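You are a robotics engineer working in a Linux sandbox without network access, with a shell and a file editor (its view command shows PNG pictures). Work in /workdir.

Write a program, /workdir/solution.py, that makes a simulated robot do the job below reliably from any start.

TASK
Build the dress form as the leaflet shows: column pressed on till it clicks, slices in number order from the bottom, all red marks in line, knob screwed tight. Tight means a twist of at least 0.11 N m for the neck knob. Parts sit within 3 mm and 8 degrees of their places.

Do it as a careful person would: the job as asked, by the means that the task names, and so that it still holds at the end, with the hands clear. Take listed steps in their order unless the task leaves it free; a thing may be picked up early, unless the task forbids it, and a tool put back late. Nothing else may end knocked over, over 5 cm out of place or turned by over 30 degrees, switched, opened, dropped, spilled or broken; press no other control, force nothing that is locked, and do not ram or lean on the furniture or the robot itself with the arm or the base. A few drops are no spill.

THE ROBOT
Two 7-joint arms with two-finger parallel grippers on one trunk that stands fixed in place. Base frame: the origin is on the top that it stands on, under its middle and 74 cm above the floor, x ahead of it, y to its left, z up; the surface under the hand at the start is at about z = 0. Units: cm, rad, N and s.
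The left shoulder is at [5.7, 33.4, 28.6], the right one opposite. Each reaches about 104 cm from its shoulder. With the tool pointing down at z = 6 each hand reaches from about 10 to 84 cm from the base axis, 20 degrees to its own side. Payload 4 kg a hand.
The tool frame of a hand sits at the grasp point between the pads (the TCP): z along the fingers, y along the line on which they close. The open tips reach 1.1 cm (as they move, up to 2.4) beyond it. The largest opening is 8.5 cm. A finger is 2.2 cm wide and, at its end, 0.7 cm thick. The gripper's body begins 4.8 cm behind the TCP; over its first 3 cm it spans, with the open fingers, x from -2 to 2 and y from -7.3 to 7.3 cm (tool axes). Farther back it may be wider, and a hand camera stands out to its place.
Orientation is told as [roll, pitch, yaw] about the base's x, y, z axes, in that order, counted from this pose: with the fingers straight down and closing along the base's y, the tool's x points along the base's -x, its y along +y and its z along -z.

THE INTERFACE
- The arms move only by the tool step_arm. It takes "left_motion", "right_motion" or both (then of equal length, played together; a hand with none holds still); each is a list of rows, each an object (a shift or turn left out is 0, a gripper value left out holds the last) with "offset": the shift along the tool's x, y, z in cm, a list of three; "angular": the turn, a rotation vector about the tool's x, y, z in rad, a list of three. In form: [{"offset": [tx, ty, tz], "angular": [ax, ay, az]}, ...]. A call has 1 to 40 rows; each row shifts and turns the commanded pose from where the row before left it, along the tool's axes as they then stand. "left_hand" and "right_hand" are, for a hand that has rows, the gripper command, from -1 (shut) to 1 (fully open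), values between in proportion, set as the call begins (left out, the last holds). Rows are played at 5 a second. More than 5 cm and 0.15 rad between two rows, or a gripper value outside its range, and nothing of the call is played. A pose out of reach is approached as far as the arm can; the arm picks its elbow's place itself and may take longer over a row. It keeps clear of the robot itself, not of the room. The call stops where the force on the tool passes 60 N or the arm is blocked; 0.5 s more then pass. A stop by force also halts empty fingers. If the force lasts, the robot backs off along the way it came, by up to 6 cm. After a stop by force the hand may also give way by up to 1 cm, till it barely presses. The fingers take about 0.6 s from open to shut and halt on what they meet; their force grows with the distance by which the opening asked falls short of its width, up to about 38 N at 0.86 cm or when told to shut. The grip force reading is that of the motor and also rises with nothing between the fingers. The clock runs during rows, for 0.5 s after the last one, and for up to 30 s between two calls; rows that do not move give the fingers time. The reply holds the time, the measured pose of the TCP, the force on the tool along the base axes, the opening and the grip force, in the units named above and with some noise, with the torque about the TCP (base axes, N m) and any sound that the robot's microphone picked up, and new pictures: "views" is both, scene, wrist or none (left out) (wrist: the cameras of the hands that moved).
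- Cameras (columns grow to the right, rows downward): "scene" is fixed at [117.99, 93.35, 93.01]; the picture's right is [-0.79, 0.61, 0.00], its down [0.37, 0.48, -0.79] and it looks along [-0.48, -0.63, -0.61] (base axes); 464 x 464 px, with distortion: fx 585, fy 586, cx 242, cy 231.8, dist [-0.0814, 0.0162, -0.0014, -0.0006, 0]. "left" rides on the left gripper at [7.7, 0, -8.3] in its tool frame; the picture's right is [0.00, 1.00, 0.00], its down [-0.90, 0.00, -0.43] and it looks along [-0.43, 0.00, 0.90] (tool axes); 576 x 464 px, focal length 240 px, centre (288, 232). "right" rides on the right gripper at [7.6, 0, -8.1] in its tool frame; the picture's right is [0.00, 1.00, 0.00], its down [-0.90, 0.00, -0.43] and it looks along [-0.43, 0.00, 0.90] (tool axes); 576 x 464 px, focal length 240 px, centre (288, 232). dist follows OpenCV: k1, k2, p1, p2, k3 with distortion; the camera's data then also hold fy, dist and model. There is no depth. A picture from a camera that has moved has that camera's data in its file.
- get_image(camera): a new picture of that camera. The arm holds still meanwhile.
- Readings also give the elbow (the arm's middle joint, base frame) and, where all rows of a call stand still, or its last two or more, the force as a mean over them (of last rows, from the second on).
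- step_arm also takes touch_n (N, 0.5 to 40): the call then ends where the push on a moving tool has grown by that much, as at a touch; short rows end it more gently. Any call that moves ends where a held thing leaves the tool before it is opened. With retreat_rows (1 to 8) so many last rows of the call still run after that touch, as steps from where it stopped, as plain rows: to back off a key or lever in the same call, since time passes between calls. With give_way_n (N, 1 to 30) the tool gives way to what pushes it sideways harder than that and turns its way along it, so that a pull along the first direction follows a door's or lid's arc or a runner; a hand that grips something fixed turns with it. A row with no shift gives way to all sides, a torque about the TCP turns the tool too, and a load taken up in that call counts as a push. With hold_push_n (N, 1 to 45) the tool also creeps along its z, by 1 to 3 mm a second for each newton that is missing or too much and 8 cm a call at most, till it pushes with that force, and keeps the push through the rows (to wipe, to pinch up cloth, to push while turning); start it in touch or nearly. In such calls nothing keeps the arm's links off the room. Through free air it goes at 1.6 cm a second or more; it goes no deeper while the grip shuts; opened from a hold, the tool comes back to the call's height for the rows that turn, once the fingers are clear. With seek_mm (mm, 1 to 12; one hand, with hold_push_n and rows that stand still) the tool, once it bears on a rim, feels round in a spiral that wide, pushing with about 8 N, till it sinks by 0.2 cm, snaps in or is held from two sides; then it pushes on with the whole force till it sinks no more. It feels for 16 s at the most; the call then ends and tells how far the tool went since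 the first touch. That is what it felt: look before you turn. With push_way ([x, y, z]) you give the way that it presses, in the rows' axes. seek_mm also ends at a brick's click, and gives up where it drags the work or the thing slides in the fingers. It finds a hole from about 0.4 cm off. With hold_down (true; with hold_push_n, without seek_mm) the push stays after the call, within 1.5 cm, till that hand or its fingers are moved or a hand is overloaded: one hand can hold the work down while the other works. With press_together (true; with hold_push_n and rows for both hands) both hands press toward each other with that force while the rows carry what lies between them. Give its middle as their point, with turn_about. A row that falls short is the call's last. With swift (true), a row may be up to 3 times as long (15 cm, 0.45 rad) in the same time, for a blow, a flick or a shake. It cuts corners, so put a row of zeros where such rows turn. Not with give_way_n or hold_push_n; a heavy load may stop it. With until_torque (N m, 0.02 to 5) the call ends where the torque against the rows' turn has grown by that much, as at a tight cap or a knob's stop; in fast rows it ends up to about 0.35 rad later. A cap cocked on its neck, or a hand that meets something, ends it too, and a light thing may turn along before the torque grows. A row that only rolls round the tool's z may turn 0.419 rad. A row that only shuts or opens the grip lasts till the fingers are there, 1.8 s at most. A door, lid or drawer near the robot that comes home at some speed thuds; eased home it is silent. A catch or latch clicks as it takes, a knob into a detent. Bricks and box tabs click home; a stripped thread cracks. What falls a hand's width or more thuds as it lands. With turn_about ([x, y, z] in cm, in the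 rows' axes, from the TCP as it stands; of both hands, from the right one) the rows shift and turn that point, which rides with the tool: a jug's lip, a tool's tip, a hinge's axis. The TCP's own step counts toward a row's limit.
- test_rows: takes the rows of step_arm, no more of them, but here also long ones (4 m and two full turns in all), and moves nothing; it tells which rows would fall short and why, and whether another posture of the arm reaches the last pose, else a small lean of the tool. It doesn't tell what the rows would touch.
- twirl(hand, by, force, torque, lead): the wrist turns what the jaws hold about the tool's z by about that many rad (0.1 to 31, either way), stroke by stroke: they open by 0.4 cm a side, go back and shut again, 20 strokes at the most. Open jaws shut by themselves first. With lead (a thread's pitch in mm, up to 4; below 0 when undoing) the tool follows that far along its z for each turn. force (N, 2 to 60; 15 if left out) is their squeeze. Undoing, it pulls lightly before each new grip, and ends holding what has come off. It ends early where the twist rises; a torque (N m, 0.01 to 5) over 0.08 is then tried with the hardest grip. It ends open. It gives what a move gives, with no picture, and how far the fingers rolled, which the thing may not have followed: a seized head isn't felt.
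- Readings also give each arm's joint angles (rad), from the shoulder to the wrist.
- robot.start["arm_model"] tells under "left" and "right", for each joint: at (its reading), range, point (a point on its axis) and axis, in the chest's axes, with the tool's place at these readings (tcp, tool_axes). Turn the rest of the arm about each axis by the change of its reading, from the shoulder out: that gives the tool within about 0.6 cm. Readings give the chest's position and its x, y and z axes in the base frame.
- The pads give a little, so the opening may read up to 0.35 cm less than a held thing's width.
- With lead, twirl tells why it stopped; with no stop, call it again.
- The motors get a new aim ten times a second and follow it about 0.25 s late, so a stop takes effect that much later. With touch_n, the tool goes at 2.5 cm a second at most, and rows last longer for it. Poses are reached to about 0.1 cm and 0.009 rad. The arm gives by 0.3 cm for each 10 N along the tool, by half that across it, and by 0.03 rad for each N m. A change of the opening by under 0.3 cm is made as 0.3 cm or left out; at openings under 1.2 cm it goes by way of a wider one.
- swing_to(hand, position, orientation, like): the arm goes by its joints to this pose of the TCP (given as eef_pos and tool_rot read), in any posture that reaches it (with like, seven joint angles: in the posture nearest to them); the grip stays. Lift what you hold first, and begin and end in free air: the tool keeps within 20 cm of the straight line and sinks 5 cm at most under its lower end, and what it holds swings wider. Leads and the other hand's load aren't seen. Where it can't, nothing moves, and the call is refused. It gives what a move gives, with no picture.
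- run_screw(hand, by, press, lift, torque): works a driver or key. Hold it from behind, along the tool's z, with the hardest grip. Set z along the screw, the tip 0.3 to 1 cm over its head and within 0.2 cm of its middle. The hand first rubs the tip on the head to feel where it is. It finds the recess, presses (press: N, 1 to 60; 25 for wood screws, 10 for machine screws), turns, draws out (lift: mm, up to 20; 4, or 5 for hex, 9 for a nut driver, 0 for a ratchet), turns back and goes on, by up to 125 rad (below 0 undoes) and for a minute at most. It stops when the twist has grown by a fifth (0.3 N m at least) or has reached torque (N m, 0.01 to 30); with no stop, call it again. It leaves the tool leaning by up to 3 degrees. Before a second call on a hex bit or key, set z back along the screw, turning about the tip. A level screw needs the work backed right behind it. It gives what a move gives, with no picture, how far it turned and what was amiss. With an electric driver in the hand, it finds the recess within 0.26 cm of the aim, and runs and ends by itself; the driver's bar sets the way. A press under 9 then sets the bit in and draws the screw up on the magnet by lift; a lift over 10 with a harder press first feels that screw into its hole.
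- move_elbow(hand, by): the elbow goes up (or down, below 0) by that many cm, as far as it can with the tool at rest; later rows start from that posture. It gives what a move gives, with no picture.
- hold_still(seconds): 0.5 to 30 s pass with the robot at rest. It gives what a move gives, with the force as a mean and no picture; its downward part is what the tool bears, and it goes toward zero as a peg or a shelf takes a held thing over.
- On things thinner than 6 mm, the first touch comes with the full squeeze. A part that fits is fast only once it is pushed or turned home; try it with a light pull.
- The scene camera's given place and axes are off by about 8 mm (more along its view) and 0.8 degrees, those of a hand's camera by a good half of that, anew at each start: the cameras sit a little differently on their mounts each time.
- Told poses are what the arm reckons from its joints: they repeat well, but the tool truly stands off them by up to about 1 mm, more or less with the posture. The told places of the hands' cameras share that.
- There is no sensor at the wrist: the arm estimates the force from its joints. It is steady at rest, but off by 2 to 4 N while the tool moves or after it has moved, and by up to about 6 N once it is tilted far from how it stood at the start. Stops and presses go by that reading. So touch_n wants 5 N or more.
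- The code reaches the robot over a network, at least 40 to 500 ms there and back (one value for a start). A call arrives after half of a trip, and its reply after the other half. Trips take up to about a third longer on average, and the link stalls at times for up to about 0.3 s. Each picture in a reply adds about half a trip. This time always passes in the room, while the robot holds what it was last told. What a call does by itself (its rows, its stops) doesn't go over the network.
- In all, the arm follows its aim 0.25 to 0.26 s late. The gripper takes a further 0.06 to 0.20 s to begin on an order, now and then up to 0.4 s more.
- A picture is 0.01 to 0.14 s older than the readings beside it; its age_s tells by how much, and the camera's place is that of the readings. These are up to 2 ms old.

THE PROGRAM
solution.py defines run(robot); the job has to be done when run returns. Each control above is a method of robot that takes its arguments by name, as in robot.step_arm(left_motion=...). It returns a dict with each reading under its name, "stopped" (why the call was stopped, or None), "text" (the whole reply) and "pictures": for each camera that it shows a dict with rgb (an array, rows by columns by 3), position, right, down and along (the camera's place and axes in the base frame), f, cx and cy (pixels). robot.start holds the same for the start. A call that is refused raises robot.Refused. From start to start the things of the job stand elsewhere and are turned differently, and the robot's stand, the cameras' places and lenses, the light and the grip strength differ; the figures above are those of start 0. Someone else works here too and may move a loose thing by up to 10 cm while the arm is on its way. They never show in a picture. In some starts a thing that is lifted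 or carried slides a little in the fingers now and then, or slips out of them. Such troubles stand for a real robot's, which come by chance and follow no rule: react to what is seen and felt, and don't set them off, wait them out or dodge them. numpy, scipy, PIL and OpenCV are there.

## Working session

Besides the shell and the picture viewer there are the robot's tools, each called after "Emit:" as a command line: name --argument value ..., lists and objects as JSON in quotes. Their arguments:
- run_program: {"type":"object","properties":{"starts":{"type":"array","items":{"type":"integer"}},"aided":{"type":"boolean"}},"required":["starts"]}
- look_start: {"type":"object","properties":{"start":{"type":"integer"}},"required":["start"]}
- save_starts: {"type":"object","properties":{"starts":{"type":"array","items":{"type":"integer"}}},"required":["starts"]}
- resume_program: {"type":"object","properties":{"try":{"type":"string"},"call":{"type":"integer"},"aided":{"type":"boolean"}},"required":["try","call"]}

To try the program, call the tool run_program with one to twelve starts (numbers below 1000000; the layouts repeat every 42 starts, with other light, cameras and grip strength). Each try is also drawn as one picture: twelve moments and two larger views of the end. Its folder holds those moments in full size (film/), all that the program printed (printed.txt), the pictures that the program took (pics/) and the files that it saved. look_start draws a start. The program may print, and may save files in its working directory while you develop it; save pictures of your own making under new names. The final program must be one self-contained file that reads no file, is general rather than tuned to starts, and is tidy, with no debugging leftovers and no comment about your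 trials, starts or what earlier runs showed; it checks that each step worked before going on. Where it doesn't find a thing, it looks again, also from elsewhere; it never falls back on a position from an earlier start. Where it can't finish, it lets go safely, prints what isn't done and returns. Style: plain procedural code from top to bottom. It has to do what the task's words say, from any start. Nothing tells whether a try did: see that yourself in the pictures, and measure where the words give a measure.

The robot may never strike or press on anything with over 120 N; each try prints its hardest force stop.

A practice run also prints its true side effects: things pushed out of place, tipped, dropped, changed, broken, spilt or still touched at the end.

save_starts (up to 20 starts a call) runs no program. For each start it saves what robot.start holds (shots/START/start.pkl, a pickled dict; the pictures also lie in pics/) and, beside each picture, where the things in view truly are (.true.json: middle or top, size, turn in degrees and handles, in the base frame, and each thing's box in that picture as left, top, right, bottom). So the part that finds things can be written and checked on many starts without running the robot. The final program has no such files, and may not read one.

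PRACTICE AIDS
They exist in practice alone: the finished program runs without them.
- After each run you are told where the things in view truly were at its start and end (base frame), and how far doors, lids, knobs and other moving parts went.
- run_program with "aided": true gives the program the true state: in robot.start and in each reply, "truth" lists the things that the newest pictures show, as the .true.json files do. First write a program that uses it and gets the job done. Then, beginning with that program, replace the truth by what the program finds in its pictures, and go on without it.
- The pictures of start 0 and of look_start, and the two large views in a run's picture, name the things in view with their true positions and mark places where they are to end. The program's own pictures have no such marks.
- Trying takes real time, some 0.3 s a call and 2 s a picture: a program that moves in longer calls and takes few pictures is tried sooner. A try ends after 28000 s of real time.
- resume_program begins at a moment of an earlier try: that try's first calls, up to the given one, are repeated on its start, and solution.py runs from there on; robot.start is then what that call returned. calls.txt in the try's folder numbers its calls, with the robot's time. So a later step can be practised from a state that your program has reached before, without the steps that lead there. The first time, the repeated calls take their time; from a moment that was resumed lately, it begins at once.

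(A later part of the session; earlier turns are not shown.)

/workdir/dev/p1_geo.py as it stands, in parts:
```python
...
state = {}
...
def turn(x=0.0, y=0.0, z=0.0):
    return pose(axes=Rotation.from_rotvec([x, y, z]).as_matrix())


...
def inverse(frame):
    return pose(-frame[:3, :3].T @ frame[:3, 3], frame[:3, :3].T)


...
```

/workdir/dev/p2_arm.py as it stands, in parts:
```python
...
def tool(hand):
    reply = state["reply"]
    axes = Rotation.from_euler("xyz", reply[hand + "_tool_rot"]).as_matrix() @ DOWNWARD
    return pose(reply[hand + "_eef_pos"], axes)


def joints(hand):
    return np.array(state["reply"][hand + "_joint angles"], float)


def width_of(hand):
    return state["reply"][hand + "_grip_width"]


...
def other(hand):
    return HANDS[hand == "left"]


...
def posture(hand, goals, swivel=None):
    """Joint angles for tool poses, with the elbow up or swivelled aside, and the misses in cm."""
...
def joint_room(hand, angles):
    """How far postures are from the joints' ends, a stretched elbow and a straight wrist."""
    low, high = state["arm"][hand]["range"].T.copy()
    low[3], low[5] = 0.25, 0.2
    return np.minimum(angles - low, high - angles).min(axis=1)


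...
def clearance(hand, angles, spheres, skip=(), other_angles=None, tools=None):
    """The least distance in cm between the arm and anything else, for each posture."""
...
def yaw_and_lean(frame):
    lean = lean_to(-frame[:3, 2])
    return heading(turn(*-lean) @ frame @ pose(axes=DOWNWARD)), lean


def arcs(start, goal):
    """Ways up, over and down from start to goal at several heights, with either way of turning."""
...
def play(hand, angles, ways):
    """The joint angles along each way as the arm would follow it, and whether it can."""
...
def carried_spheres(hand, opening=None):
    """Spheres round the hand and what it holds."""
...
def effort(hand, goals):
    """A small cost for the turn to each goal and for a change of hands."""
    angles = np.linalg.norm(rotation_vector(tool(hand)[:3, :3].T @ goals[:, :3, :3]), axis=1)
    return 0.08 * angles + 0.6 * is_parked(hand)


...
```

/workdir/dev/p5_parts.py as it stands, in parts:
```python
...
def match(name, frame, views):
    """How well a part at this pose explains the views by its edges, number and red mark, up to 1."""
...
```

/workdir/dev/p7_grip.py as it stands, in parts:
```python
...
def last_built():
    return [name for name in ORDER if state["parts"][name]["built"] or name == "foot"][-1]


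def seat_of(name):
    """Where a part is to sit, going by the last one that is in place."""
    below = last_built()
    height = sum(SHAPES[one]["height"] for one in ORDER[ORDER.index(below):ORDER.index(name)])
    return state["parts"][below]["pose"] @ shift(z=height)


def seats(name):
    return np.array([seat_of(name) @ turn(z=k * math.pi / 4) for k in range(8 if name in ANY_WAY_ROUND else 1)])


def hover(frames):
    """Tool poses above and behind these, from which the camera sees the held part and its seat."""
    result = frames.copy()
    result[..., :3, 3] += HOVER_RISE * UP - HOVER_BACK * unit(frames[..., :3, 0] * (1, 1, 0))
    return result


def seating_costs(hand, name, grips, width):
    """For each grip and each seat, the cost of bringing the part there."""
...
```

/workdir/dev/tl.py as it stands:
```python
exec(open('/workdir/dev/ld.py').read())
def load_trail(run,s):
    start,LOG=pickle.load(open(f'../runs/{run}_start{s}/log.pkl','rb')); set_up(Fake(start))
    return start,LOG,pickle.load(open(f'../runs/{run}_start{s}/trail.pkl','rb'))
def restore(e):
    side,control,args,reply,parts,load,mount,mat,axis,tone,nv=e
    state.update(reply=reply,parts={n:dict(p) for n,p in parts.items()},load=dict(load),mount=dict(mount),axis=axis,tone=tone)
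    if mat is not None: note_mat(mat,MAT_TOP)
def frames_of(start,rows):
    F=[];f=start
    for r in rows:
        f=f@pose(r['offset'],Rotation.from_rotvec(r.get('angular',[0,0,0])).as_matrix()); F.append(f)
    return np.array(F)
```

```bash
cd /workdir/dev; cat p3_see.py p5_parts.py
```

```text
# ---------------------------------------------------------------- pictures and fitting shapes to them

CAMERA_PLACE = (7.68, 0.0, -8.3)
TRIALS = np.random.default_rng(1).normal(size=(1500, 6))


def make_view(picture, hand=None):
    """A picture with its camera's told pose, its colours as lightness and two hues, and the hand in it."""
    rgb = cv2.GaussianBlur(picture["rgb"].astype(np.float32), (0, 0), 0.6)
    red, green, blue = rgb.transpose(2, 0, 1)
    hues = [cv2.GaussianBlur(hue, (0, 0), 0.7) for hue in (1.5 * (red - green), green - blue)]
    axes = Rotation.from_matrix(np.c_[picture["right"], picture["down"], picture["along"]]).as_matrix()
    view = {"picture": picture, "hand": hand, "told": pose(picture["position"], axes), "rgb": rgb,
            "colour": np.dstack([rgb.mean(axis=2)] + hues), "free": np.ones(rgb.shape[:2], np.uint8),
            "glow": cv2.GaussianBlur(rgb.mean(axis=2), (0, 0), 3) + 15}
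    if hand:
        view["tool"], view["opening"] = tool(hand), width_of(hand)
        view["free"] = free_of_hand(view)
    return view


def camera(view):
    return view["told"] @ state["mount"][view["hand"]] if view["hand"] else view["told"]


def to_pixels(view, seen):
    """Pixels of points given in the camera's frame."""
    picture, depth = view["picture"], np.maximum(seen[..., 2], 0.5)
    x, y = seen[..., 0] / depth, seen[..., 1] / depth
    if "dist" in picture:
        k1, k2, p1, p2, k3 = picture["dist"]
        r2 = np.minimum(x * x + y * y, 2.5)
        gain = 1 + r2 * (k1 + r2 * (k2 + r2 * k3))
        x, y = x * gain + 2 * p1 * x * y + p2 * (r2 + 2 * x * x), y * gain + p1 * (r2 + 2 * y * y) + 2 * p2 * x * y
    return np.stack([picture["f"] * x + picture["cx"] - 0.5,
                     picture.get("fy", picture["f"]) * y + picture["cy"] - 0.5], axis=-1)


def project(view, points):
    return to_pixels(view, carry(inverse(camera(view)), points))


def sample(image, pixels, border=cv2.BORDER_REPLICATE):
    grid = pixels.reshape(len(pixels), -1, 2).astype(np.float32)
    values = cv2.remap(image, grid, None, cv2.INTER_LINEAR, borderMode=border)
    return values.reshape(pixels.shape[:-1] + image.shape[2:])


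def is_free(view, pixels):
    return sample(view["free"], pixels, cv2.BORDER_CONSTANT) > 0


def free_of_hand(view):
    """A mask of the pixels in which the camera's own gripper doesn't show."""
    tip, half = tip_reach(view["opening"]), view["opening"] / 2
    boxes = [((-2.2, 2.2), (-8, 8), (-8.0, -5.3))]
    for side in (-1, 1):
        boxes += [((-1.2, 1.2), (side * (half + 0.05), side * (half + 1.5)), (tip - 4, tip + 0.1)),
                  ((-2.0, 2.0), (side * (half - 0.2), side * (half + 3.3)), (tip - 6.5, tip - 3.7))]
    free = np.zeros(view["rgb"].shape[:2], np.uint8)
    free[3:-3, 3:-3] = 1
    for box in boxes:
        corners = np.array(np.meshgrid(*box)).reshape(3, -1).T
        pixels = project(view, carry(view["tool"], corners)).astype(np.int32)
        cv2.fillConvexPoly(free, cv2.convexHull(pixels), 0)
    return free


def visible_edges(view, name, frame):
    """The shape's outline and creases as this camera sees them: points, normals in the picture, weights."""
    edges = SHAPES[name]["edges"]
    sight = unit(carry(inverse(frame), camera(view)[:3, 3]) - edges[:, :3])
    first, second = np.sum(edges[:, 6:9] * sight, axis=1), np.sum(edges[:, 9:12] * sight, axis=1)
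    crease = np.sum(edges[:, 6:9] * edges[:, 9:12], axis=1) < 0.6
    chosen = (first * second < 0) | (crease & (first > 0) & (second > 0))
    edges, sight = edges[chosen], sight[chosen]
    rays = edges[:, None, :3] + sight[:, None] * np.array([0.15, 0.35, 0.6, 1, 1.5, 2.2, 3])[:, None]
    hidden = np.zeros(len(edges), bool)
    for size in SHAPES[name].get("cores", ()):
        hidden |= (block_distance(block(np.eye(4), *size), rays) < 0).any(axis=1)
    pixels = project(view, carry(frame, edges[:, :3]))
    along = project(view, carry(frame, edges[:, :3] + 0.02 * edges[:, 3:6])) - pixels
    shown = ~hidden & is_free(view, pixels)
    return edges[shown, :3], unit(along[shown])[:, ::-1] * (1, -1), edges[shown, 12]


def edge_profiles(view, pixels, normals, reach):
    """The change of colour at half-pixel steps along each normal, and the brightness there."""
    steps = np.arange(-math.ceil(2 * reach) - 1, math.ceil(2 * reach) + 2) / 2
    line = pixels[:, None] + steps[:, None] * normals[:, None]
    aside = normals[:, None, ::-1] * (1, -1)
    colours = sum(sample(view["colour"], line + by * aside) for by in (-1, 0, 1)) / 3
    change = np.linalg.norm(colours[:, 2:] - colours[:, :-2], axis=2)
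    return steps[1:-1], change, sample(view["glow"], line[:, 1:-1])


def nudged(frame, by):
    return frame @ pose(by[:3], Rotation.from_rotvec(by[3:]).as_matrix())


def slopes(view, frame, points, normals):
    """How the edges move along their normals with the part's pose and with the camera's."""
    back = inverse(camera(view)) @ frame
    seen = carry(back, points)
    pixels = to_pixels(view, seen)
    push = np.stack([np.sum((to_pixels(view, seen + 0.01 * axis) - pixels) * normals, axis=1)
                     for axis in np.eye(3)], axis=1) / 0.01
    local = push @ back[:3, :3]
    return pixels, np.c_[local, np.cross(points, local)], -np.c_[push, np.cross(seen, push)]


def nearest_edges(view, pixels, normals, reach):
    """The offset of the likeliest edge along each normal, and how clear it is."""
    steps, change, glow = edge_profiles(view, pixels, normals, reach + 0.5)
    before, middle, after = change[:, :-2], change[:, 1:-1], change[:, 2:]
    strength = np.where((middle >= before) & (middle > after), middle / glow[:, 1:-1], 0)
    worth = strength / (strength + 0.08)
    best = np.argmax(worth * np.exp(-(steps[1:-1] / reach) ** 2), axis=1)
    each = np.arange(len(best))
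    low, peak, high = before[each, best], middle[each, best], after[each, best]
    offsets = steps[1:-1][best] + 0.25 * np.clip((high - low) / (2 * peak - low - high + 1e-9), -1, 1)
    return offsets, np.clip((strength[each, best] - 0.015) / 0.04, 0, 1)


def pixels_per_cm(view, frame):
    return view["picture"]["f"] / max(3.0, carry(inverse(camera(view)), frame[:3, 3])[2])


def scatter(name, frame, sizes, axes=np.eye(3)):
    """How a pose may be off, as a matrix: by these shifts along the axes and turns about the part's middle."""
    local = frame[:3, :3].T @ axes
    spread = linalg.block_diag(local, local) * sizes
    spread[:3] += np.cross((0, 0, SHAPES[name]["height"] / 2), spread[3:].T).T
    return spread


def rough_fit(name, frame, views, spread):
    """The best of many poses scattered about this one."""
    trials = np.r_[np.zeros((1, 6)), TRIALS @ spread.T]
    score = np.zeros(len(trials))
    for view in views:
        points, normals, weights = visible_edges(view, name, frame)
        if len(points) < 10:
            continue
        pixels, slope, _ = slopes(view, frame, points, normals)
        moves = trials @ slope.T
        steps, change, glow = edge_profiles(view, pixels, normals, min(30, 2.5 * moves.std() + 2))
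        worth = ndimage.gaussian_filter1d(change / (change + 0.1 * glow), 1 + moves.std() / 3, axis=1)
        index = np.clip(np.rint((moves - steps[0]) * 2), 0, len(steps) - 1).astype(int)
        score += worth[np.arange(len(points)), index] @ np.sqrt(weights) / np.sqrt(weights).sum()
    return nudged(frame, trials[np.argmax(score * (1 - 0.01 * np.r_[0, np.sum(TRIALS ** 2, axis=1)]))])


def adjust(items, views, reaches, mounts=False):
    """Fits the poses of items (name, pose, spread) to the edges in the views, if asked the cameras' mounts too."""
    frames = [frame for _, frame, _ in items]
    first_mount, first_view = 6 * len(items), 6 * len(items) + 12
    cameras = np.r_[np.tile(np.repeat([0.5, 0.012] if mounts else [1e-6, 1e-6], 3), 2),
                    np.full(3 * len(views), 0.04 if len(views) > 1 else 1e-6)]
    prior = linalg.block_diag(*[np.linalg.inv(spread @ spread.T) for _, _, spread in items], np.diag(cameras ** -2.0))
    total = np.zeros(len(prior))
    for reach in reaches:
        groups = []
        for v, view in enumerate(views):
            sway = total[first_view + 3 * v:first_view + 3 * v + 3]
            swayed = dict(view, told=view["told"] @ shift(*sway))
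            for k, (name, _, _) in enumerate(items):
                points, normals, weights = visible_edges(swayed, name, frames[k])
                if len(points) < 10:
                    continue
                pixels, by_part, by_camera = slopes(swayed, frames[k], points, normals)
                window = max(1.5, reach * pixels_per_cm(view, frames[k]))
                offsets, clear = nearest_edges(view, pixels, normals, window)
                columns = np.r_[6 * k + np.arange(6), first_mount + 6 * HANDS.index(view["hand"]) + np.arange(6),
                                first_view + 3 * v + np.arange(3)]
                groups.append((columns, np.c_[by_part, by_camera, by_camera[:, :3]], offsets, weights * clear, window))
        step = np.zeros(len(prior))
        for narrowing in (1.0, 0.6, 0.35):
            normal, pull = prior.copy(), -prior @ total
            for columns, slope, offsets, weights, window in groups:
                misses = (offsets - slope @ step[columns]) / max(0.5, window * narrowing)
                weighted = slope.T * (weights / (1 + misses ** 2) ** 2)
                normal[np.ix_(columns, columns)] += weighted @ slope
                pull[columns] += weighted @ offsets
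            step = np.linalg.solve(normal, pull)
        total += step
        frames = [nudged(frame, step[6 * k:6 * k + 6]) for k, frame in enumerate(frames)]
        if mounts:
            for h, hand in enumerate(HANDS):
                state["mount"][hand] = nudged(state["mount"][hand], step[first_mount + 6 * h:][:6])
    return frames


def agreement(name, frame, views):
    """The share of the shape's visible edges that the pictures show where they should be."""
    met, expected = 0.0, 1e-9
    for view in views:
        points, normals, weights = visible_edges(view, name, frame)
        if len(points) >= 10:
            offsets, clear = nearest_edges(view, project(view, carry(frame, points)), normals, 2.0)
            met += np.sum(weights * clear * np.exp(-(offsets / 0.9) ** 2))
            expected += weights.sum()
    return met / expected


def fit(name, frame, views, sizes, axes=np.eye(3)):
    """The pose near this one at which the shape suits the views best."""
    spread = scatter(name, frame, sizes, axes)
    frame = rough_fit(name, frame, views, spread)
    if max(sizes[:3]) > 0.25:
        frame = rough_fit(name, frame, views, spread / 3)
    return adjust([(name, frame, spread)], views, (0.2, 0.12, 0.08, 0.05))[0]


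# ---------------------------------------------------------------- finding the parts

def tones(rgb):
    """Colours as log ratios: red to green, green to blue, and the log of green."""
    red, green, blue = np.moveaxis(np.log(rgb + 4), -1, 0)
    return np.stack([red - green, green - blue, green], axis=-1)


def tones_at(view, points):
    """The tones at these points of the room, counted from the mat's; none for points that aren't shown."""
    pixels = project(view, points)
    return tones(sample(view["rgb"], pixels)[is_free(view, pixels)]) - state["tone"][view["hand"]]


def note_mat_tones(views):
    state["tone"] = {hand: np.zeros(3) for hand in HANDS}
    grid = plan_grid(state["mat"], MAT_HALF[0] - 1, MAT_HALF[1] - 1, 1.0, MAT_TOP).reshape(-1, 3)
    for hand in {view["hand"] for view in views}:
        seen = np.vstack([tones_at(view, grid) for view in views if view["hand"] == hand])
        state["tone"][hand] = np.median(seen[seen[:, 0] <= np.percentile(seen[:, 0], 75)], axis=0)


def on_plane(view, pixels, height):
    """Where the rays through these pixels of a hand's camera meet a level plane."""
    picture, eye = view["picture"], camera(view)
    rays = np.c_[(pixels + 0.5 - (picture["cx"], picture["cy"])) / picture["f"], np.ones(len(pixels))] @ eye[:3, :3].T
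    return eye[:3, 3] + rays * ((height - eye[2, 3]) / np.minimum(rays[:, 2], -0.05))[:, None]


def beyond_mat(place):
    """How far a place lies outside the mat's nearest edge (below 0: inside), and the way out there."""
    local = carry(inverse(state["mat"]), place)[:2]
    beyond = np.abs(local) - MAT_HALF
    k = np.argmax(beyond)
    return beyond[k], state["mat"][:3, k] * np.sign(local[k])


def patches(view):
    """Compact patches that stand out in the view: their middle, length, width, heading and tone."""
    if "patches" in view:
        return view["patches"]
    image = cv2.GaussianBlur(tones(view["rgb"]) - state["tone"][view["hand"]], (0, 0), 0.8).astype(np.float32)
    layers = ((image[..., 0], np.arange(0.15, 0.66, 0.04)), (image[..., 0] + image[..., 1], np.arange(0.2, 1.3, 0.05)),
              (image[..., 0] + image[..., 2], np.arange(-0.5, 1.4, 0.07)))
    view["patches"] = []
    for layer, levels in layers:
        for threshold in levels:
            for outline in cv2.findContours(np.uint8(layer > threshold), cv2.RETR_LIST, cv2.CHAIN_APPROX_NONE)[0]:
                if 18 < len(outline) < 800 and cv2.contourArea(outline) > len(outline) ** 2 / 24:
                    view["patches"] += describe_patch(view, outline[:, 0].astype(float))
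    return view["patches"]


def describe_patch(view, outline):
    rim = on_plane(view, outline, 2.0)
    sums = cv2.moments(rim[:, :2].astype(np.float32))
    if not 2 < sums["m00"] < 110:
        return []
    middle = np.array([sums["m10"] / sums["m00"], sums["m01"] / sums["m00"], 2.0])
    spreads, axes = np.linalg.eigh(np.array([[sums["mu20"], sums["mu11"]], [sums["mu11"], sums["mu02"]]]) / sums["m00"])
    width, length = 4 * np.sqrt(np.abs(spreads))
    inner = tones_at(view, middle + 0.65 * (rim[::2] - middle))
    if (sums["m00"] < 0.66 * width * length or len(inner) < 0.4 * len(rim) or beyond_mat(middle)[0] > 25
            or steepness(view, middle) < 0.55):
        return []
    return [{"middle": middle, "length": length, "width": width, "heading": math.atan2(axes[1, 1], axes[0, 1]),
             "tone": np.median(inner, axis=0)}]


def steepness(view, place):
    return unit(camera(view)[:3, 3] - place)[2]


def tone_miss(kind, tone):
    return np.linalg.norm((tone - LOOKS[kind][0]) * (1, 1, 0.2))


def clues(kind, views):
    """Places where patches suit this kind of part, the best supported first."""
    shortest, longest, thinnest, widest = LOOKS[kind][1]
    found = [patch for view in views for patch in patches(view)
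             if shortest < patch["length"] < longest and thinnest < patch["width"] < widest
             and tone_miss(kind, patch["tone"]) < (0.4 if kind == "collar" else 0.15)
             and block_distance(state["fixtures"]["leaflet"], patch["middle"]) > 0]
    result = []
    while found:
        middles = np.array([patch["middle"] for patch in found])
        gaps = np.linalg.norm(middles[:, None] - middles, axis=2)
        area = np.array([patch["length"] * patch["width"] for patch in found])
        near = gaps[np.argmax((gaps < 0.6) @ area ** 2)]
        group = [patch for patch, gap in zip(found, near) if gap < 0.6]
        result.append({"middle": middles[near < 0.6].mean(axis=0),
                       "heading": np.angle(np.mean([np.exp(2j * patch["heading"]) for patch in group])) / 2,
                       "size": np.median([(patch["width"], patch["length"]) for patch in group], axis=0)})
        found = [patch for patch, gap in zip(found, near) if gap > 1.0]
    return result


def best_views(place, views, least=0.0):
    """The views that show this place best."""
    ring = place + np.c_[oval(2, 2, 2, count=8), np.zeros(8)]
    worth = [is_free(view, project(view, ring)).mean() ** 3 * steepness(view, place) ** 2
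             / np.linalg.norm(camera(view)[:3, 3] - place) for view in views]
    return [views[k] for k in np.argsort(worth)[::-1][:3] if worth[k] > max(least, 0.25 * max(worth))]


def label_match(name, frame, views):
    """How well the top of a slice shows its number, up to 1."""
    points, ink = LABELS[name]
    matches, weights = [0.0], [1e-6]
    for view in views:
        pixels, sharpness = project(view, carry(frame, points)), pixels_per_cm(view, frame)
        if is_free(view, pixels).mean() > 0.9:
            blur = 0.95 / (sharpness * (points[0, 1, 0] - points[0, 0, 0]))
            seen = sample(view["rgb"], pixels)[..., 0]
            matches.append(np.corrcoef(-seen.ravel(), cv2.GaussianBlur(ink, (0, 0), blur).ravel())[0, 1])
            weights.append(sharpness ** 2)
    return np.average(np.nan_to_num(matches), weights=weights)


def red_match(name, frame, views):
    """How clearly the red mark shows where it should, up to 1."""
    contrasts = [0.0]
    for view in views:
        on, left, right = (tones_at(view, carry(frame, RED_MARKS[name] + (x, 0, 0))) for x in (0, -0.55, 0.55))
        if min(len(on), len(left), len(right)) > 0:
            contrasts.append((on.mean(axis=0) - (left.mean(axis=0) + right.mean(axis=0)) / 2) @ (1, -0.5, 0))
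    return float(np.clip(np.mean(contrasts[1:] or contrasts) / 0.2, 0, 1))


def match(name, frame, views):
    """How well a part at this pose explains the views by its edges, number and red mark, up to 1."""
    score = agreement(name, frame, views)
    if name in LABELS:
        return 0.45 * score + 0.45 * label_match(name, frame, views) + 0.1 * red_match(name, frame, views)
    if name in RED_MARKS and tilt(frame) < 0.6:
        return 0.8 * score + 0.2 * red_match(name, frame, views)
    return score


def likeness(name, frame, views):
    """The match, less a penalty where the tone isn't the part's."""
    skin = SHAPES[name]["skin"]
    inner = carry(frame, skin.mean(axis=0) + 0.65 * (skin - skin.mean(axis=0)))
    seen = np.vstack([tones_at(view, inner) for view in views])
    if len(seen) < 10:
        return 0.0
    miss = tone_miss(KIND[name], np.median(seen, axis=0)) * (0.35 if name == "collar" else 1)
    return match(name, frame, views) - float(np.clip(3 * (miss - 0.08), 0, 0.5))


def refit(name, frame, views, near, far, axes=np.eye(3), enough=0.85):
    """The fit close to this pose or, if that isn't good enough, a clearly better one farther off; and its match."""
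    best = fit(name, frame, views, near, axes)
    score = match(name, best, views)
    if score < enough:
        rival = fit(name, fit(name, frame, views, far, axes), views, np.divide(far, 3), axes)
        if match(name, rival, views) > score + 0.08:
            trace("   far fit", name, score, match(name, rival, views), apart(best, rival))  #D
            return rival, match(name, rival, views)
    return best, score


FLAT, SLOPING = (0.35, 0.35, 0.03, 0.006, 0.006, 0.12), (0.35, 0.35, 0.12, 0.05, 0.05, 0.12)
LYING, LEANING = (0.35, 0.35, 0.1, 0.05, 0.05, 0.2), (0.35, 0.35, 0.3, 0.15, 0.15, 0.2)


def slice_rests(name, middle, yaw):
    """The ways in which a slice may lie at a place, flat or across the mat's edge: (pose, spread)."""
    _, front, back = SLICE_SIZES[SLICES.index(name) + 1]
    beyond, outward = beyond_mat(middle)
    from_middle = turn(z=yaw) @ shift(0, (front - back) / 2, -0.6)
    reach = np.max(carry(from_middle, SHAPES[name]["edges"][:, :3]) @ outward)
    poses = [(shift(*middle[:2], floor + 0.6) @ from_middle, FLAT)
             for floor, possible in ((MAT_TOP, beyond < 0.8), (0.0, beyond > reach - 0.8)) if possible]
    if -0.8 < beyond < reach + 0.8:
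        angles = np.arange(0.05, 0.9, 0.01)
        misses = reach * np.sin(angles) + (max(beyond, 0.1) - 0.6 * np.sin(angles)) * np.tan(angles) - MAT_TOP
        slope = angles[np.argmin(np.abs(misses))]
        height = reach * math.sin(slope) + 0.6 * math.cos(slope)
        poses.append((shift(*middle[:2], height) @ turn(*np.cross(UP, outward) * slope) @ from_middle, SLOPING))
    return poses


def lowered(name, middle, axes):
    """The pose of a part with these axes that has sunk at this place onto the mat or the table."""
    frame = shift(*middle[:2]) @ axes @ shift(z=-SHAPES[name]["height"] / 2)
    points = carry(frame, SHAPES[name]["edges"][:, :3])
    on_mat = (np.abs(carry(inverse(state["mat"]), points)[:, :2]) < np.subtract(MAT_HALF, 0.2)).all(axis=1)
    return shift(z=np.max(MAT_TOP * on_mat - points[:, 2])) @ frame


def resting_poses(name, middle, yaw):
    """The ways in which a part may lie at a place, the likeliest first: (pose, spread)."""
    if name in SLICES:
        return slice_rests(name, middle, yaw) + slice_rests(name, middle, yaw + math.pi)
    beyond, height = beyond_mat(middle)[0], SHAPES[name]["height"]
    floors = [MAT_TOP] * int(beyond < 1.0) + [0.0] * int(beyond > 0.5)
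    poses = [(level((*middle[:2], floor), yaw), FLAT) for floor in floors]
    if name == "collar":
        poses.insert(0, (level((*middle[:2], POST_TOP), 0), (0.35, 0.35, 0.05, 0.01, 0.01, 0.01)))
        poses += [(lowered(name, middle, turn(z=k * math.pi / 4) @ turn(y=0.7)), LEANING) for k in range(8)]
    if name == "knob":
        poses += [(level((*middle[:2], floor + height), 0) @ turn(y=math.pi), (0.35, 0.35, 0.05, 0.05, 0.05, 0.01))
                  for floor in floors]
    if name in ("column", "neck", "knob"):
        radius, slope = {"column": (1.72, 0.1), "neck": (1.2, 0.0), "knob": (1.25, 0.0)}[name]
        yaws = yaw + np.array([0, 4, 2, 6, 1, 5, 3, 7]) * math.pi / 4
        poses += [(level((*middle[:2], floor + radius), one) @ turn(y=math.pi / 2 - slope) @ shift(z=-0.52 * height), LYING)
                  for floor in floors for one in yaws[::2 if name == "neck" else 1]]
        if abs(beyond) < 2.5:
            poses += [(lowered(name, middle, turn(z=one) @ turn(y=lean)), LEANING)
                      for one in yaws for lean in (1.15, 1.85, 0.6)]
    return poses


def spun(name, frame, views):
    """The fit of the foot or the column after finding how it is turned about its own axis."""
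    frame = max((frame @ turn(z=by) for by in np.arange(0, 2 * math.pi, 0.09)), key=lambda one: likeness(name, one, views))
    return fit(name, frame, views, (0.05, 0.05, 0.03, 0.01, 0.01, 0.06), frame[:3, :3])


def explain(names, clue, views):
    """Which of these like parts suits a clue best: (score, name, pose)."""
    def size_miss(name):
        return np.abs(np.sort(np.ptp(SHAPES[name]["skin"], axis=0)[:2]) + 0.3 - clue["size"]).sum()

    best, views = (0.0, None, None), best_views(clue["middle"], views)
    for name in sorted(names, key=size_miss) if views else ():
        for start, spread in resting_poses(name, clue["middle"], clue["heading"]):
            if spread == LEANING and best[0] > 0.7:
                break
            frame = fit(name, start, views, spread)
            best = max(best, (likeness(name, frame, views) - 0.05 * (spread == LEANING), name, frame),
                       key=lambda one: one[0])
        if best[0] > 0.76:
            break
    score, name, frame = best
    if name in ("foot", "column"):
        frame = spun(name, frame, views)
        score = likeness(name, frame, views)
    return score, name, frame


def taken(place):
    """Whether a known part is at this place."""
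    return any(block_distance(block(part["pose"], *size), np.r_[place[:2], part["pose"][2, 3] + 0.6]) < 0.2
               for name, part in state["parts"].items() if part["score"] > 0
               for size in SHAPES[name]["blocks"])


def search(kind, views):
    """Notes the parts of this kind that the views show at places where no part is known."""
    names = [name for name in ORDER if KIND[name] == kind and not state["parts"][name]["built"]]
    for clue in clues(kind, views)[:8 + 4 * len(names)]:
        if all(state["parts"][name]["score"] > 0.62 for name in names):
            break
        if not taken(clue["middle"]):
            score, name, frame = explain(names, clue, views)
            if DEBUG: print("   ", kind, clue["middle"][:2].round(1), name, round(float(score), 2))  #D
            if score > 0.35 and score > state["parts"][name]["score"]:
                state["parts"][name].update(pose=frame, score=score)
DEBUG=0  #D
```

```bash
cd /workdir/dev; mkdir -p old4; cp p*.py old4/; cat > t46.py <<'EOF'
exec(open('/workdir/dev/tl.py').read())
import re
for s in (1,2,3,4,9,15,16,18):
    start,LOG,T=load_trail('016',s)
    for line in open(f'../runs/016_start{s}/printed.txt'):
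        m=re.match(r'\s*([\d.]+) no glide (\w+) \[(.*?)\] \[(.*?)\]',line)
        if not m: continue
        t=float(m[1]); hand=m[2]
        k=max(i for i,e in enumerate(T) if e[3]['t']<=t+0.06)
        restore(T[k])
        print(s,t,hand,'load',state['load'][hand] and state['load'][hand][0],'built',last_built(),'tool',tool(hand)[:3,3].round(1),np.round(yaw_and_lean(tool(hand))[0],2),yaw_and_lean(tool(hand))[1].round(2),'goal',m[4],'axis',state['axis'][:2,3].round(1),'other',tool(other(hand))[:3,3].round(0))
        print('     next:',[(e[1],round(e[3]['t'],1),np.round(e[3][hand+'_eef_pos'],0).tolist()) for e in T[k+1:k+4]])
EOF
OMP_NUM_THREADS=1 python3 t46.py
```

```text
1 125.8 right load column built foot tool [29.3 21.8 11.3] 1.01 [ 0.61 -0.38  0.  ] goal 60.1 -3.5 11.4 axis [49.6 10.1] other [47. 54. 34.]
     next: [('step_arm', 247.4, [36.0, 4.0, 11.0]), ('step_arm', 248.6, [36.0, 4.0, 11.0]), ('move_elbow', 251.0, [36.0, 4.0, 11.0])]
1 125.8 right load column built foot tool [29.3 21.8 11.3] 1.01 [ 0.61 -0.38  0.  ] goal  53.5 -16.   11.4 axis [49.6 10.1] other [47. 54. 34.]
     next: [('step_arm', 247.4, [36.0, 4.0, 11.0]), ('step_arm', 248.6, [36.0, 4.0, 11.0]), ('move_elbow', 251.0, [36.0, 4.0, 11.0])]
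1 125.8 right load column built foot tool [29.3 21.8 11.3] 1.01 [ 0.61 -0.38  0.  ] goal  66.3 -14.5  11.4 axis [49.6 10.1] other [47. 54. 34.]
     next: [('step_arm', 247.4, [36.0, 4.0, 11.0]), ('step_arm', 248.6, [36.0, 4.0, 11.0]), ('move_elbow', 251.0, [36.0, 4.0, 11.0])]
1 125.8 right load column built foot tool [29.3 21.8 11.3] 1.01 [ 0.61 -0.38  0.  ] goal  60.6 -20.2  11.4 axis [49.6 10.1] other [47. 54. 34.]
     next: [('step_arm', 247.4, [36.0, 4.0, 11.0]), ('step_arm', 248.6, [36.0, 4.0, 11.0]), ('move_elbow', 251.0, [36.0, 4.0, 11.0])]
1 125.8 right load column built foot tool [29.3 21.8 11.3] 1.01 [ 0.61 -0.38  0.  ] goal 36.3 20.9 11.4 axis [49.6 10.1] other [47. 54. 34.]
     next: [('step_arm', 247.4, [36.0, 4.0, 11.0]), ('step_arm', 248.6, [36.0, 4.0, 11.0]), ('move_elbow', 251.0, [36.0, 4.0, 11.0])]
1 1067.8 right load collar built neck tool [36.  -3.6 11.4] 2.36 [ 0. -0.  0.] goal 46.7 17.7 33.5 axis [49.5 10.1] other [47. 54. 34.]
     next: [('step_arm', 1069.7, [36.0, -4.0, 22.0]), ('step_arm', 1071.5, [36.0, -3.0, 34.0]), ('step_arm', 1102.6, [51.0, -8.0, 9.0])]
2 750.2 right load knob built collar tool [21.  35.8 11. ] -1.31 [ 0.14  0.04 -0.  ] goal 56.5 -8.7  9.1 axis [45.6  6.1] other [47. 54. 34.]
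     next: [('step_arm', 777.0, [51.0, -12.0, 9.0]), ('step_arm', 778.5, [51.0, -11.0, 6.0]), ('step_arm', 780.9, [51.0, -11.0, 4.0])]
3 142.1 left load None built foot tool [ 46.9 -13.6  10.6] -2.09 [ 0.12 -0.07  0.  ] goal  45.1 -15.5   5.3 axis [56.6 11.9] other [ 47. -54.  34.]
     next: [('step_arm', 144.8, [47.0, -14.0, 22.0]), ('move_elbow', 146.3, [47.0, -14.0, 22.0]), ('swing_to', 149.8, [45.0, -15.0, 22.0])]
4 376.6 right load slice 8 built slice 7 tool [ 83.4 -14.2  10.9] -2.46 [ 0.27 -0.39  0.  ] goal 65.  -7.2  8.8 axis [49.1  2.6] other [47. 54. 34.]
     next: [('step_arm', 382.5, [83.0, -14.0, 22.0]), ('swing_to', 386.8, [65.0, -7.0, 22.0]), ('step_arm', 388.6, [65.0, -7.0, 9.0])]
4 588.4 right load None built slice 14 tool [70.4 -3.1  9.4] -1.54 [-0.24 -0.39  0.  ] goal 68.5 -3.8  6.4 axis [49.1  2.6] other [47. 54. 34.]
     next: [('step_arm', 591.0, [70.0, -3.0, 22.0]), ('step_arm', 592.5, [71.0, -3.0, 34.0]), ('swing_to', 596.9, [69.0, -4.0, 34.0])]
4 607.8 right load None built slice 14 tool [68.6 -3.8  6.4] -2.44 [ 0.57 -0.67  0.  ] goal 67.8 -2.9  9.  axis [49.1  2.6] other [47. 54. 34.]
     next: [('swing_to', 619.4, [70.0, -5.0, 22.0]), ('step_arm', 621.1, [70.0, -5.0, 9.0]), ('step_arm', 623.7, [70.0, -3.0, 9.0])]
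4 607.8 right load None built slice 14 tool [68.6 -3.8  6.4] -2.44 [ 0.57 -0.67  0.  ] goal 70.2 -5.3  9.  axis [49.1  2.6] other [47. 54. 34.]
     next: [('swing_to', 619.4, [70.0, -5.0, 22.0]), ('step_arm', 621.1, [70.0, -5.0, 9.0]), ('step_arm', 623.7, [70.0, -3.0, 9.0])]
4 776.8 right load knob built collar tool [13.2 19.7 11.1] -1.83 [-0.  0.  0.] goal  47. -54.  34. axis [49.1  2.6] other [47. 54. 34.]
     next: [('step_arm', 779.9, [13.0, 20.0, 22.0]), ('step_arm', 782.0, [13.0, 20.0, 34.0]), ('step_arm', 787.0, [47.0, -54.0, 34.0])]
9 565.4 right load None built slice 14 tool [66.1 -2.4  7.8] -2.05 [-0.26 -0.46  0.  ] goal 68.8 -4.5  6.7 axis [45.5  6. ] other [47. 54. 34.]
     next: [('step_arm', 568.7, [66.0, -2.0, 22.0]), ('step_arm', 570.0, [66.0, -2.0, 34.0]), ('swing_to', 575.0, [69.0, -4.0, 34.0])]
9 738.5 right load knob built collar tool [16.7 39.7  9.6] -0.79 [ 0.21  0.21 -0.  ] goal 58.1 -7.5  8.9 axis [45.5  6. ] other [47. 54. 34.]
     next: [('step_arm', 772.9, [65.0, -6.0, 9.0]), ('step_arm', 773.9, [65.0, -6.0, 6.0]), ('step_arm', 776.0, [65.0, -6.0, 4.0])]
9 738.5 right load knob built collar tool [16.7 39.7  9.6] -0.79 [ 0.21  0.21 -0.  ] goal  51.  -11.8   8.9 axis [45.5  6. ] other [47. 54. 34.]
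     next: [('step_arm', 772.9, [65.0, -6.0, 9.0]), ('step_arm', 773.9, [65.0, -6.0, 6.0]), ('step_arm', 776.0, [65.0, -6.0, 4.0])]
9 738.5 right load knob built collar tool [16.7 39.7  9.6] -0.79 [ 0.21  0.21 -0.  ] goal 62.3 -0.5  8.9 axis [45.5  6. ] other [47. 54. 34.]
     next: [('step_arm', 772.9, [65.0, -6.0, 9.0]), ('step_arm', 773.9, [65.0, -6.0, 6.0]), ('step_arm', 776.0, [65.0, -6.0, 4.0])]
9 738.5 right load knob built collar tool [16.7 39.7  9.6] -0.79 [ 0.21  0.21 -0.  ] goal  56.7 -14.6   8.9 axis [45.5  6. ] other [47. 54. 34.]
     next: [('step_arm', 772.9, [65.0, -6.0, 9.0]), ('step_arm', 773.9, [65.0, -6.0, 6.0]), ('step_arm', 776.0, [65.0, -6.0, 4.0])]
15 547.0 left load slice 11 built slice 10 tool [ 54.3 -10.7  10.6] 1.47 [ 0.12 -0.02  0.  ] goal 56.8  9.6 27.  axis [56.6  1.5] other [ 47. -54.  34.]
     next: [('step_arm', 548.6, [54.0, -11.0, 22.0]), ('step_arm', 555.2, [44.0, -12.0, 9.0]), ('step_arm', 556.5, [44.0, -12.0, 6.0])]
15 877.8 right load None built neck tool [56.6  1.6 33.3] -0.8 [ 0.01  0.01 -0.  ] goal 62.2 -4.1 33.6 axis [56.6  1.5] other [47. 54. 34.]
     next: [('step_arm', 879.1, [56.0, 2.0, 34.0]), ('step_arm', 881.9, [56.0, -5.0, 34.0]), ('step_arm', 886.6, [47.0, -54.0, 34.0])]
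16 127.4 left load None built foot tool [ 48.2 -10.1   7.5] -2.69 [ 0.4  -0.83  0.  ] goal  48.  -10.1   7.6 axis [51.5  7. ] other [ 47. -54.  34.]
     next: [('step_arm', 129.8, [48.0, -10.0, 22.0]), ('swing_to', 131.5, [48.0, -10.0, 22.0]), ('step_arm', 134.3, [48.0, -10.0, 8.0])]
18 648.2 right load slice 14 built slice 13 tool [ 50.2 -15.1  21.4] 2.37 [-0.  0.  0.] goal 43.5  8.1 30.8 axis [49.2  2.6] other [47. 54. 34.]
     next: [('step_arm', 650.1, [45.0, -12.0, 10.0]), ('step_arm', 654.3, [49.0, -12.0, 10.0]), ('step_arm', 658.8, [47.0, -14.0, 19.0])]
18 768.7 right load None built collar tool [23.9 28.4  8.9] -0.53 [ 0.08  0.13 -0.  ] goal 20.5 25.1  7.4 axis [49.2  2.6] other [47. 54. 34.]
     next: [('step_arm', 771.1, [24.0, 28.0, 22.0]), ('step_arm', 774.3, [22.0, 29.0, 9.0]), ('step_arm', 783.9, [19.0, 31.0, 9.0])]
```

```bash
cd /workdir/dev; cat > t47.py <<'EOF'
exec(open('/workdir/dev/tl.py').read())
def diag(hand,goal,opening=None):
    ways, spheres = arcs(tool(hand), goal), carried_spheres(hand, opening)
    tracks, good = play(hand, joints(hand), ways)
    a,m=posture(hand,goal[None]); print('  nominal',a[0].round(2),m,joint_room(hand,a),clearance(hand,a,spheres,tools=goal[None]), 'now',joints(hand))
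    print('  ways',len(ways),'playable',good.sum(),'room ok',(good&(joint_room(hand, tracks[:, -1]) > 0.04)).sum())
    k=0
    for way,track,g in zip(ways,tracks,good):
        gaps=clearance(hand,track,spheres,tools=way)
        if (g and k<4) or (not good.any() and k<3): print('   ',g,'end',track[-1].round(2),'gaps first/last/min',gaps[0].round(2),gaps[-1].round(2),gaps.min().round(2),gaps.argmin(),'maxstep',np.abs(np.diff(track,axis=0)).max().round(2),'room',joint_room(hand,track).min().round(2),joint_room(hand,track).argmin()); k+=1
for s,t,hand in ((1,1067.8,'right'),(15,547.0,'left'),(18,648.2,'right')):
    start,LOG,T=load_trail('016',s)
    k=max(i for i,e in enumerate(T) if e[3]['t']<=t+0.06)
    restore(T[k]); name,in_hand=state['load'][hand]
    costs = seating_costs(hand, name, inverse(in_hand)[None], width_of(hand))[0]
    spin = np.argmin(costs + effort(hand, seats(name) @ inverse(in_hand))) * math.pi / 4
    goal=hover(seat_of(name) @ turn(z=spin) @ inverse(in_hand))
    print(s,name,costs,goal[:3,3],yaw_and_lean(goal), state['arm'][hand]['range'].T)
    diag(hand,goal)
EOF
OMP_NUM_THREADS=1 python3 t47.py; grep -B3 -A6 "547.0 no glide" ../runs/016_start15/printed.txt | cut -c1-200;  grep -B6 -A6 "648.2 no glide" ../runs/016_start18/printed.txt | cut -c1-200; grep -B4 -A6 "1067.8 no glide" ../runs/016_start1/printed.txt | cut -c1-200
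```

```text
1 collar [inf inf inf inf inf inf inf inf] [46.698 17.732 33.543] (1.9466566960486584, array([-0.005,  0.001,  0.   ])) [[-3.054 -2.199 -3.054  0.035 -3.054 -2.042 -3.054]
 [ 3.054  2.199  3.054  2.531  3.054  2.042  3.054]]
  nominal [ 0.89  1.2   0.02  0.15 -0.02  2.32 -2.09] [25.173] [-0.276] [1.726] now [ 0.782  0.51   0.012  1.883 -0.009  0.747 -1.552]
  ways 60 playable 0 room ok 0
    False end [ 3.67  4.    0.06  1.29 -1.75  3.92 -0.71] gaps first/last/min 6.41 -14.79 -15.47 32 maxstep 2.7 room -2.06 33
    False end [ 0.94  1.06  3.24  0.15 -0.08  4.16  1.01] gaps first/last/min 6.41 3.96 -8.9 31 maxstep 2.71 room -2.46 33
    False end [ 0.39  1.54  2.02  0.15  0.44  4.37 -0.16] gaps first/last/min 6.41 -3.9 -12.79 32 maxstep 1.56 room -2.33 34
15 slice 11 [0.254] [56.797  9.579 26.989] (1.575775438737375, array([ 0.127, -0.004,  0.   ])) [[-3.054 -2.199 -3.054  0.035 -3.054 -2.042 -3.054]
 [ 3.054  2.199  3.054  2.531  3.054  2.042  3.054]]
  nominal [0.49 0.68 0.   1.01 0.11 1.51 1.06] [0.] [0.532] [5.199] now [0.798 1.066 0.058 0.749 0.051 1.4   0.897]
  ways 60 playable 3 room ok 3
    True end [0.53 0.68 0.09 1.01 0.06 1.51 1.1 ] gaps first/last/min 0.71 5.2 -2.15 14 maxstep 0.03 room 0.5 0
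    True end [0.54 0.68 0.11 1.01 0.05 1.51 1.11] gaps first/last/min 0.71 5.2 0.52 6 maxstep 0.11 room 0.5 0
    True end [0.56 0.68 0.15 1.02 0.02 1.51 1.12] gaps first/last/min 0.71 5.2 -0.23 16 maxstep 0.19 room 0.5 0
18 slice 14 [inf] [43.547  8.146 30.777] (2.3507753114511, array([-0.002,  0.006,  0.   ])) [[-3.054 -2.199 -3.054  0.035 -3.054 -2.042 -3.054]
 [ 3.054  2.199  3.054  2.531  3.054  2.042  3.054]]
  nominal [ 0.83  0.62 -0.    0.98 -0.    1.54 -1.62] [0.] [0.5] [5.302] now [ 0.641  0.494  0.398  1.545 -0.202  1.148 -0.972]
  ways 60 playable 21 room ok 21
    True end [ 1.    0.63  0.37  1.   -0.21  1.56 -1.48] gaps first/last/min 7.97 5.3 1.92 19 maxstep 0.04 room 0.49 34
    True end [ 0.99  0.63  0.36  1.   -0.21  1.56 -1.49] gaps first/last/min 7.97 5.3 4.72 26 maxstep 0.06 room 0.49 32
    True end [ 1.01  0.63  0.39  1.   -0.23  1.56 -1.48] gaps first/last/min 7.97 5.3 2.61 20 maxstep 0.07 room 0.42 21
    True end [ 0.98  0.63  0.33  0.99 -0.19  1.55 -1.5 ] gaps first/last/min 7.97 5.3 4.88 27 maxstep 0.1 room 0.49 33
 528.5    placed [56.58 1.51 18.09 yaw 89.9 tilt 0.1] [-0.41  0.1  -0.14] 0.93
 540.2 pick slice 11 left [54.16 -10.80 1.20 yaw 83.6 tilt 0.3] 0.02 0.94 slant 0.12 open 1.2 cost 1.2
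 545.4    shut 5.28 5.27 24.9 [ 1.14  0.6  -0.15] [0.9, 1.0, -0.8]
 547.0 no glide left [0.8  1.07 0.06 0.75 0.05 1.4  0.9 ] [56.8  9.6 27. ]
 548.6    places 12 fall 0.0
 555.2    in hand [ 0.43 -1.8   0.51] [ 6.22 -7.09 -1.67] 0.75
 558.9 put down [44.00 -12.48 1.20 yaw 90.0 tilt 0.0] False [ 0.76  0.25 -0.53] [1.0, -0.7, 0.5]
 566.6 pick slice 11 left [44.05 -12.40 1.16 yaw 90.4 tilt 0.3] 0.02 0.92 slant 0.0 open 1.2 cost 0.81
 571.9    shut 5.28 5.27 24.8 [ 0.25 -0.16 -1.09] [-0.1, 0.4, -2.5]
 576.8    in hand [ 0.12 -0.76 -0.13] [-2.56  5.23  2.52] 0.83
 638.0 pick slice 14 right [75.43 -23.32 1.18 yaw 137.1 tilt 0.3] 0.05 0.93 slant 0.0 open 1.2 cost 0.92
 642.6    shut 3.23 3.23 26.7 [-0.46  0.16 -0.13] [0.4, 0.0, 1.7]
 646.6    heard  thud
 646.6    left the tool heard: thud / stopped in row 9 (right hand): the held thing left the tool; the commanded pose is now the measured one 0.0
 648.2    LOST slice 14 [50.28 -15.05 18.82 yaw 136.0 tilt 0.1] 
 648.2    stopped 
 648.2 no glide right [ 0.64  0.5   0.4   1.54 -0.2   1.15 -0.97] [43.5  8.1 30.8]
 654.3 confirm slice 14 None 0.0 
 662.6 looked again 3 []
 668.4 pick slice 14 right [53.53 -18.18 1.24 yaw 136.6 tilt 0.3] 0.06 0.94 slant 0.0 open 1.2 cost 0.69
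 673.1    shut 3.23 3.23 26.5 [ 0.45 -0.45 -0.39] [0.9, -0.8, 1.1]
 679.6    in hand [-0.08 -0.99  0.69] [7.24 1.27 1.91] 0.78
 679.6    stack slice 13 [49.26 2.56 21.69 yaw 134.9 tilt 0.1] [-0.08  0.63 -0.14] 0.84 off axis [0.45 0.01]
1044.6    placed [49.54 10.24 24.09 yaw -23.5 tilt 0.1] [-0.32  0.72 -0.08] 0.58
1051.1 confirm collar collar 0.8 [35.91 -3.64 2.19 yaw -0.1 tilt 0.3]
1060.2 pick collar right [35.92 -3.68 2.19 yaw -0.1 tilt 0.3] 0.04 0.83 slant 0.0 open 2.0 cost 0.68
1066.0    shut 2.55 2.66 35.4 [0.65 0.82 0.73] [-0.3, -0.1, 1.1]
1067.8 no glide right [ 0.78  0.51  0.01  1.88 -0.01  0.75 -1.55] [46.7 17.7 33.5]
1071.5    places 12 fall 0.29
1102.6    in hand [-0.46 -1.4   0.38] [-19.4   -9.99  -0.42] 0.8
1106.9 put down [50.89 -8.45 1.49 yaw 0.0 tilt 0.0] False [ 1.38 -0.27 -0.17] [1.4, 1.5, 1.7]
1115.4 confirm collar collar 0.79 [51.00 -8.43 1.22 yaw -37.1 tilt 0.3]
1120.8 pick collar right [51.02 -8.45 1.22 yaw -37.5 tilt 0.5] 0.03 0.82 slant 0.0 open 2.0 cost 1.66
1126.7    shut 2.55 2.66 35.6 [ 1.24 -0.49  0.5 ] [-0.9, -0.3, 2.8]
```

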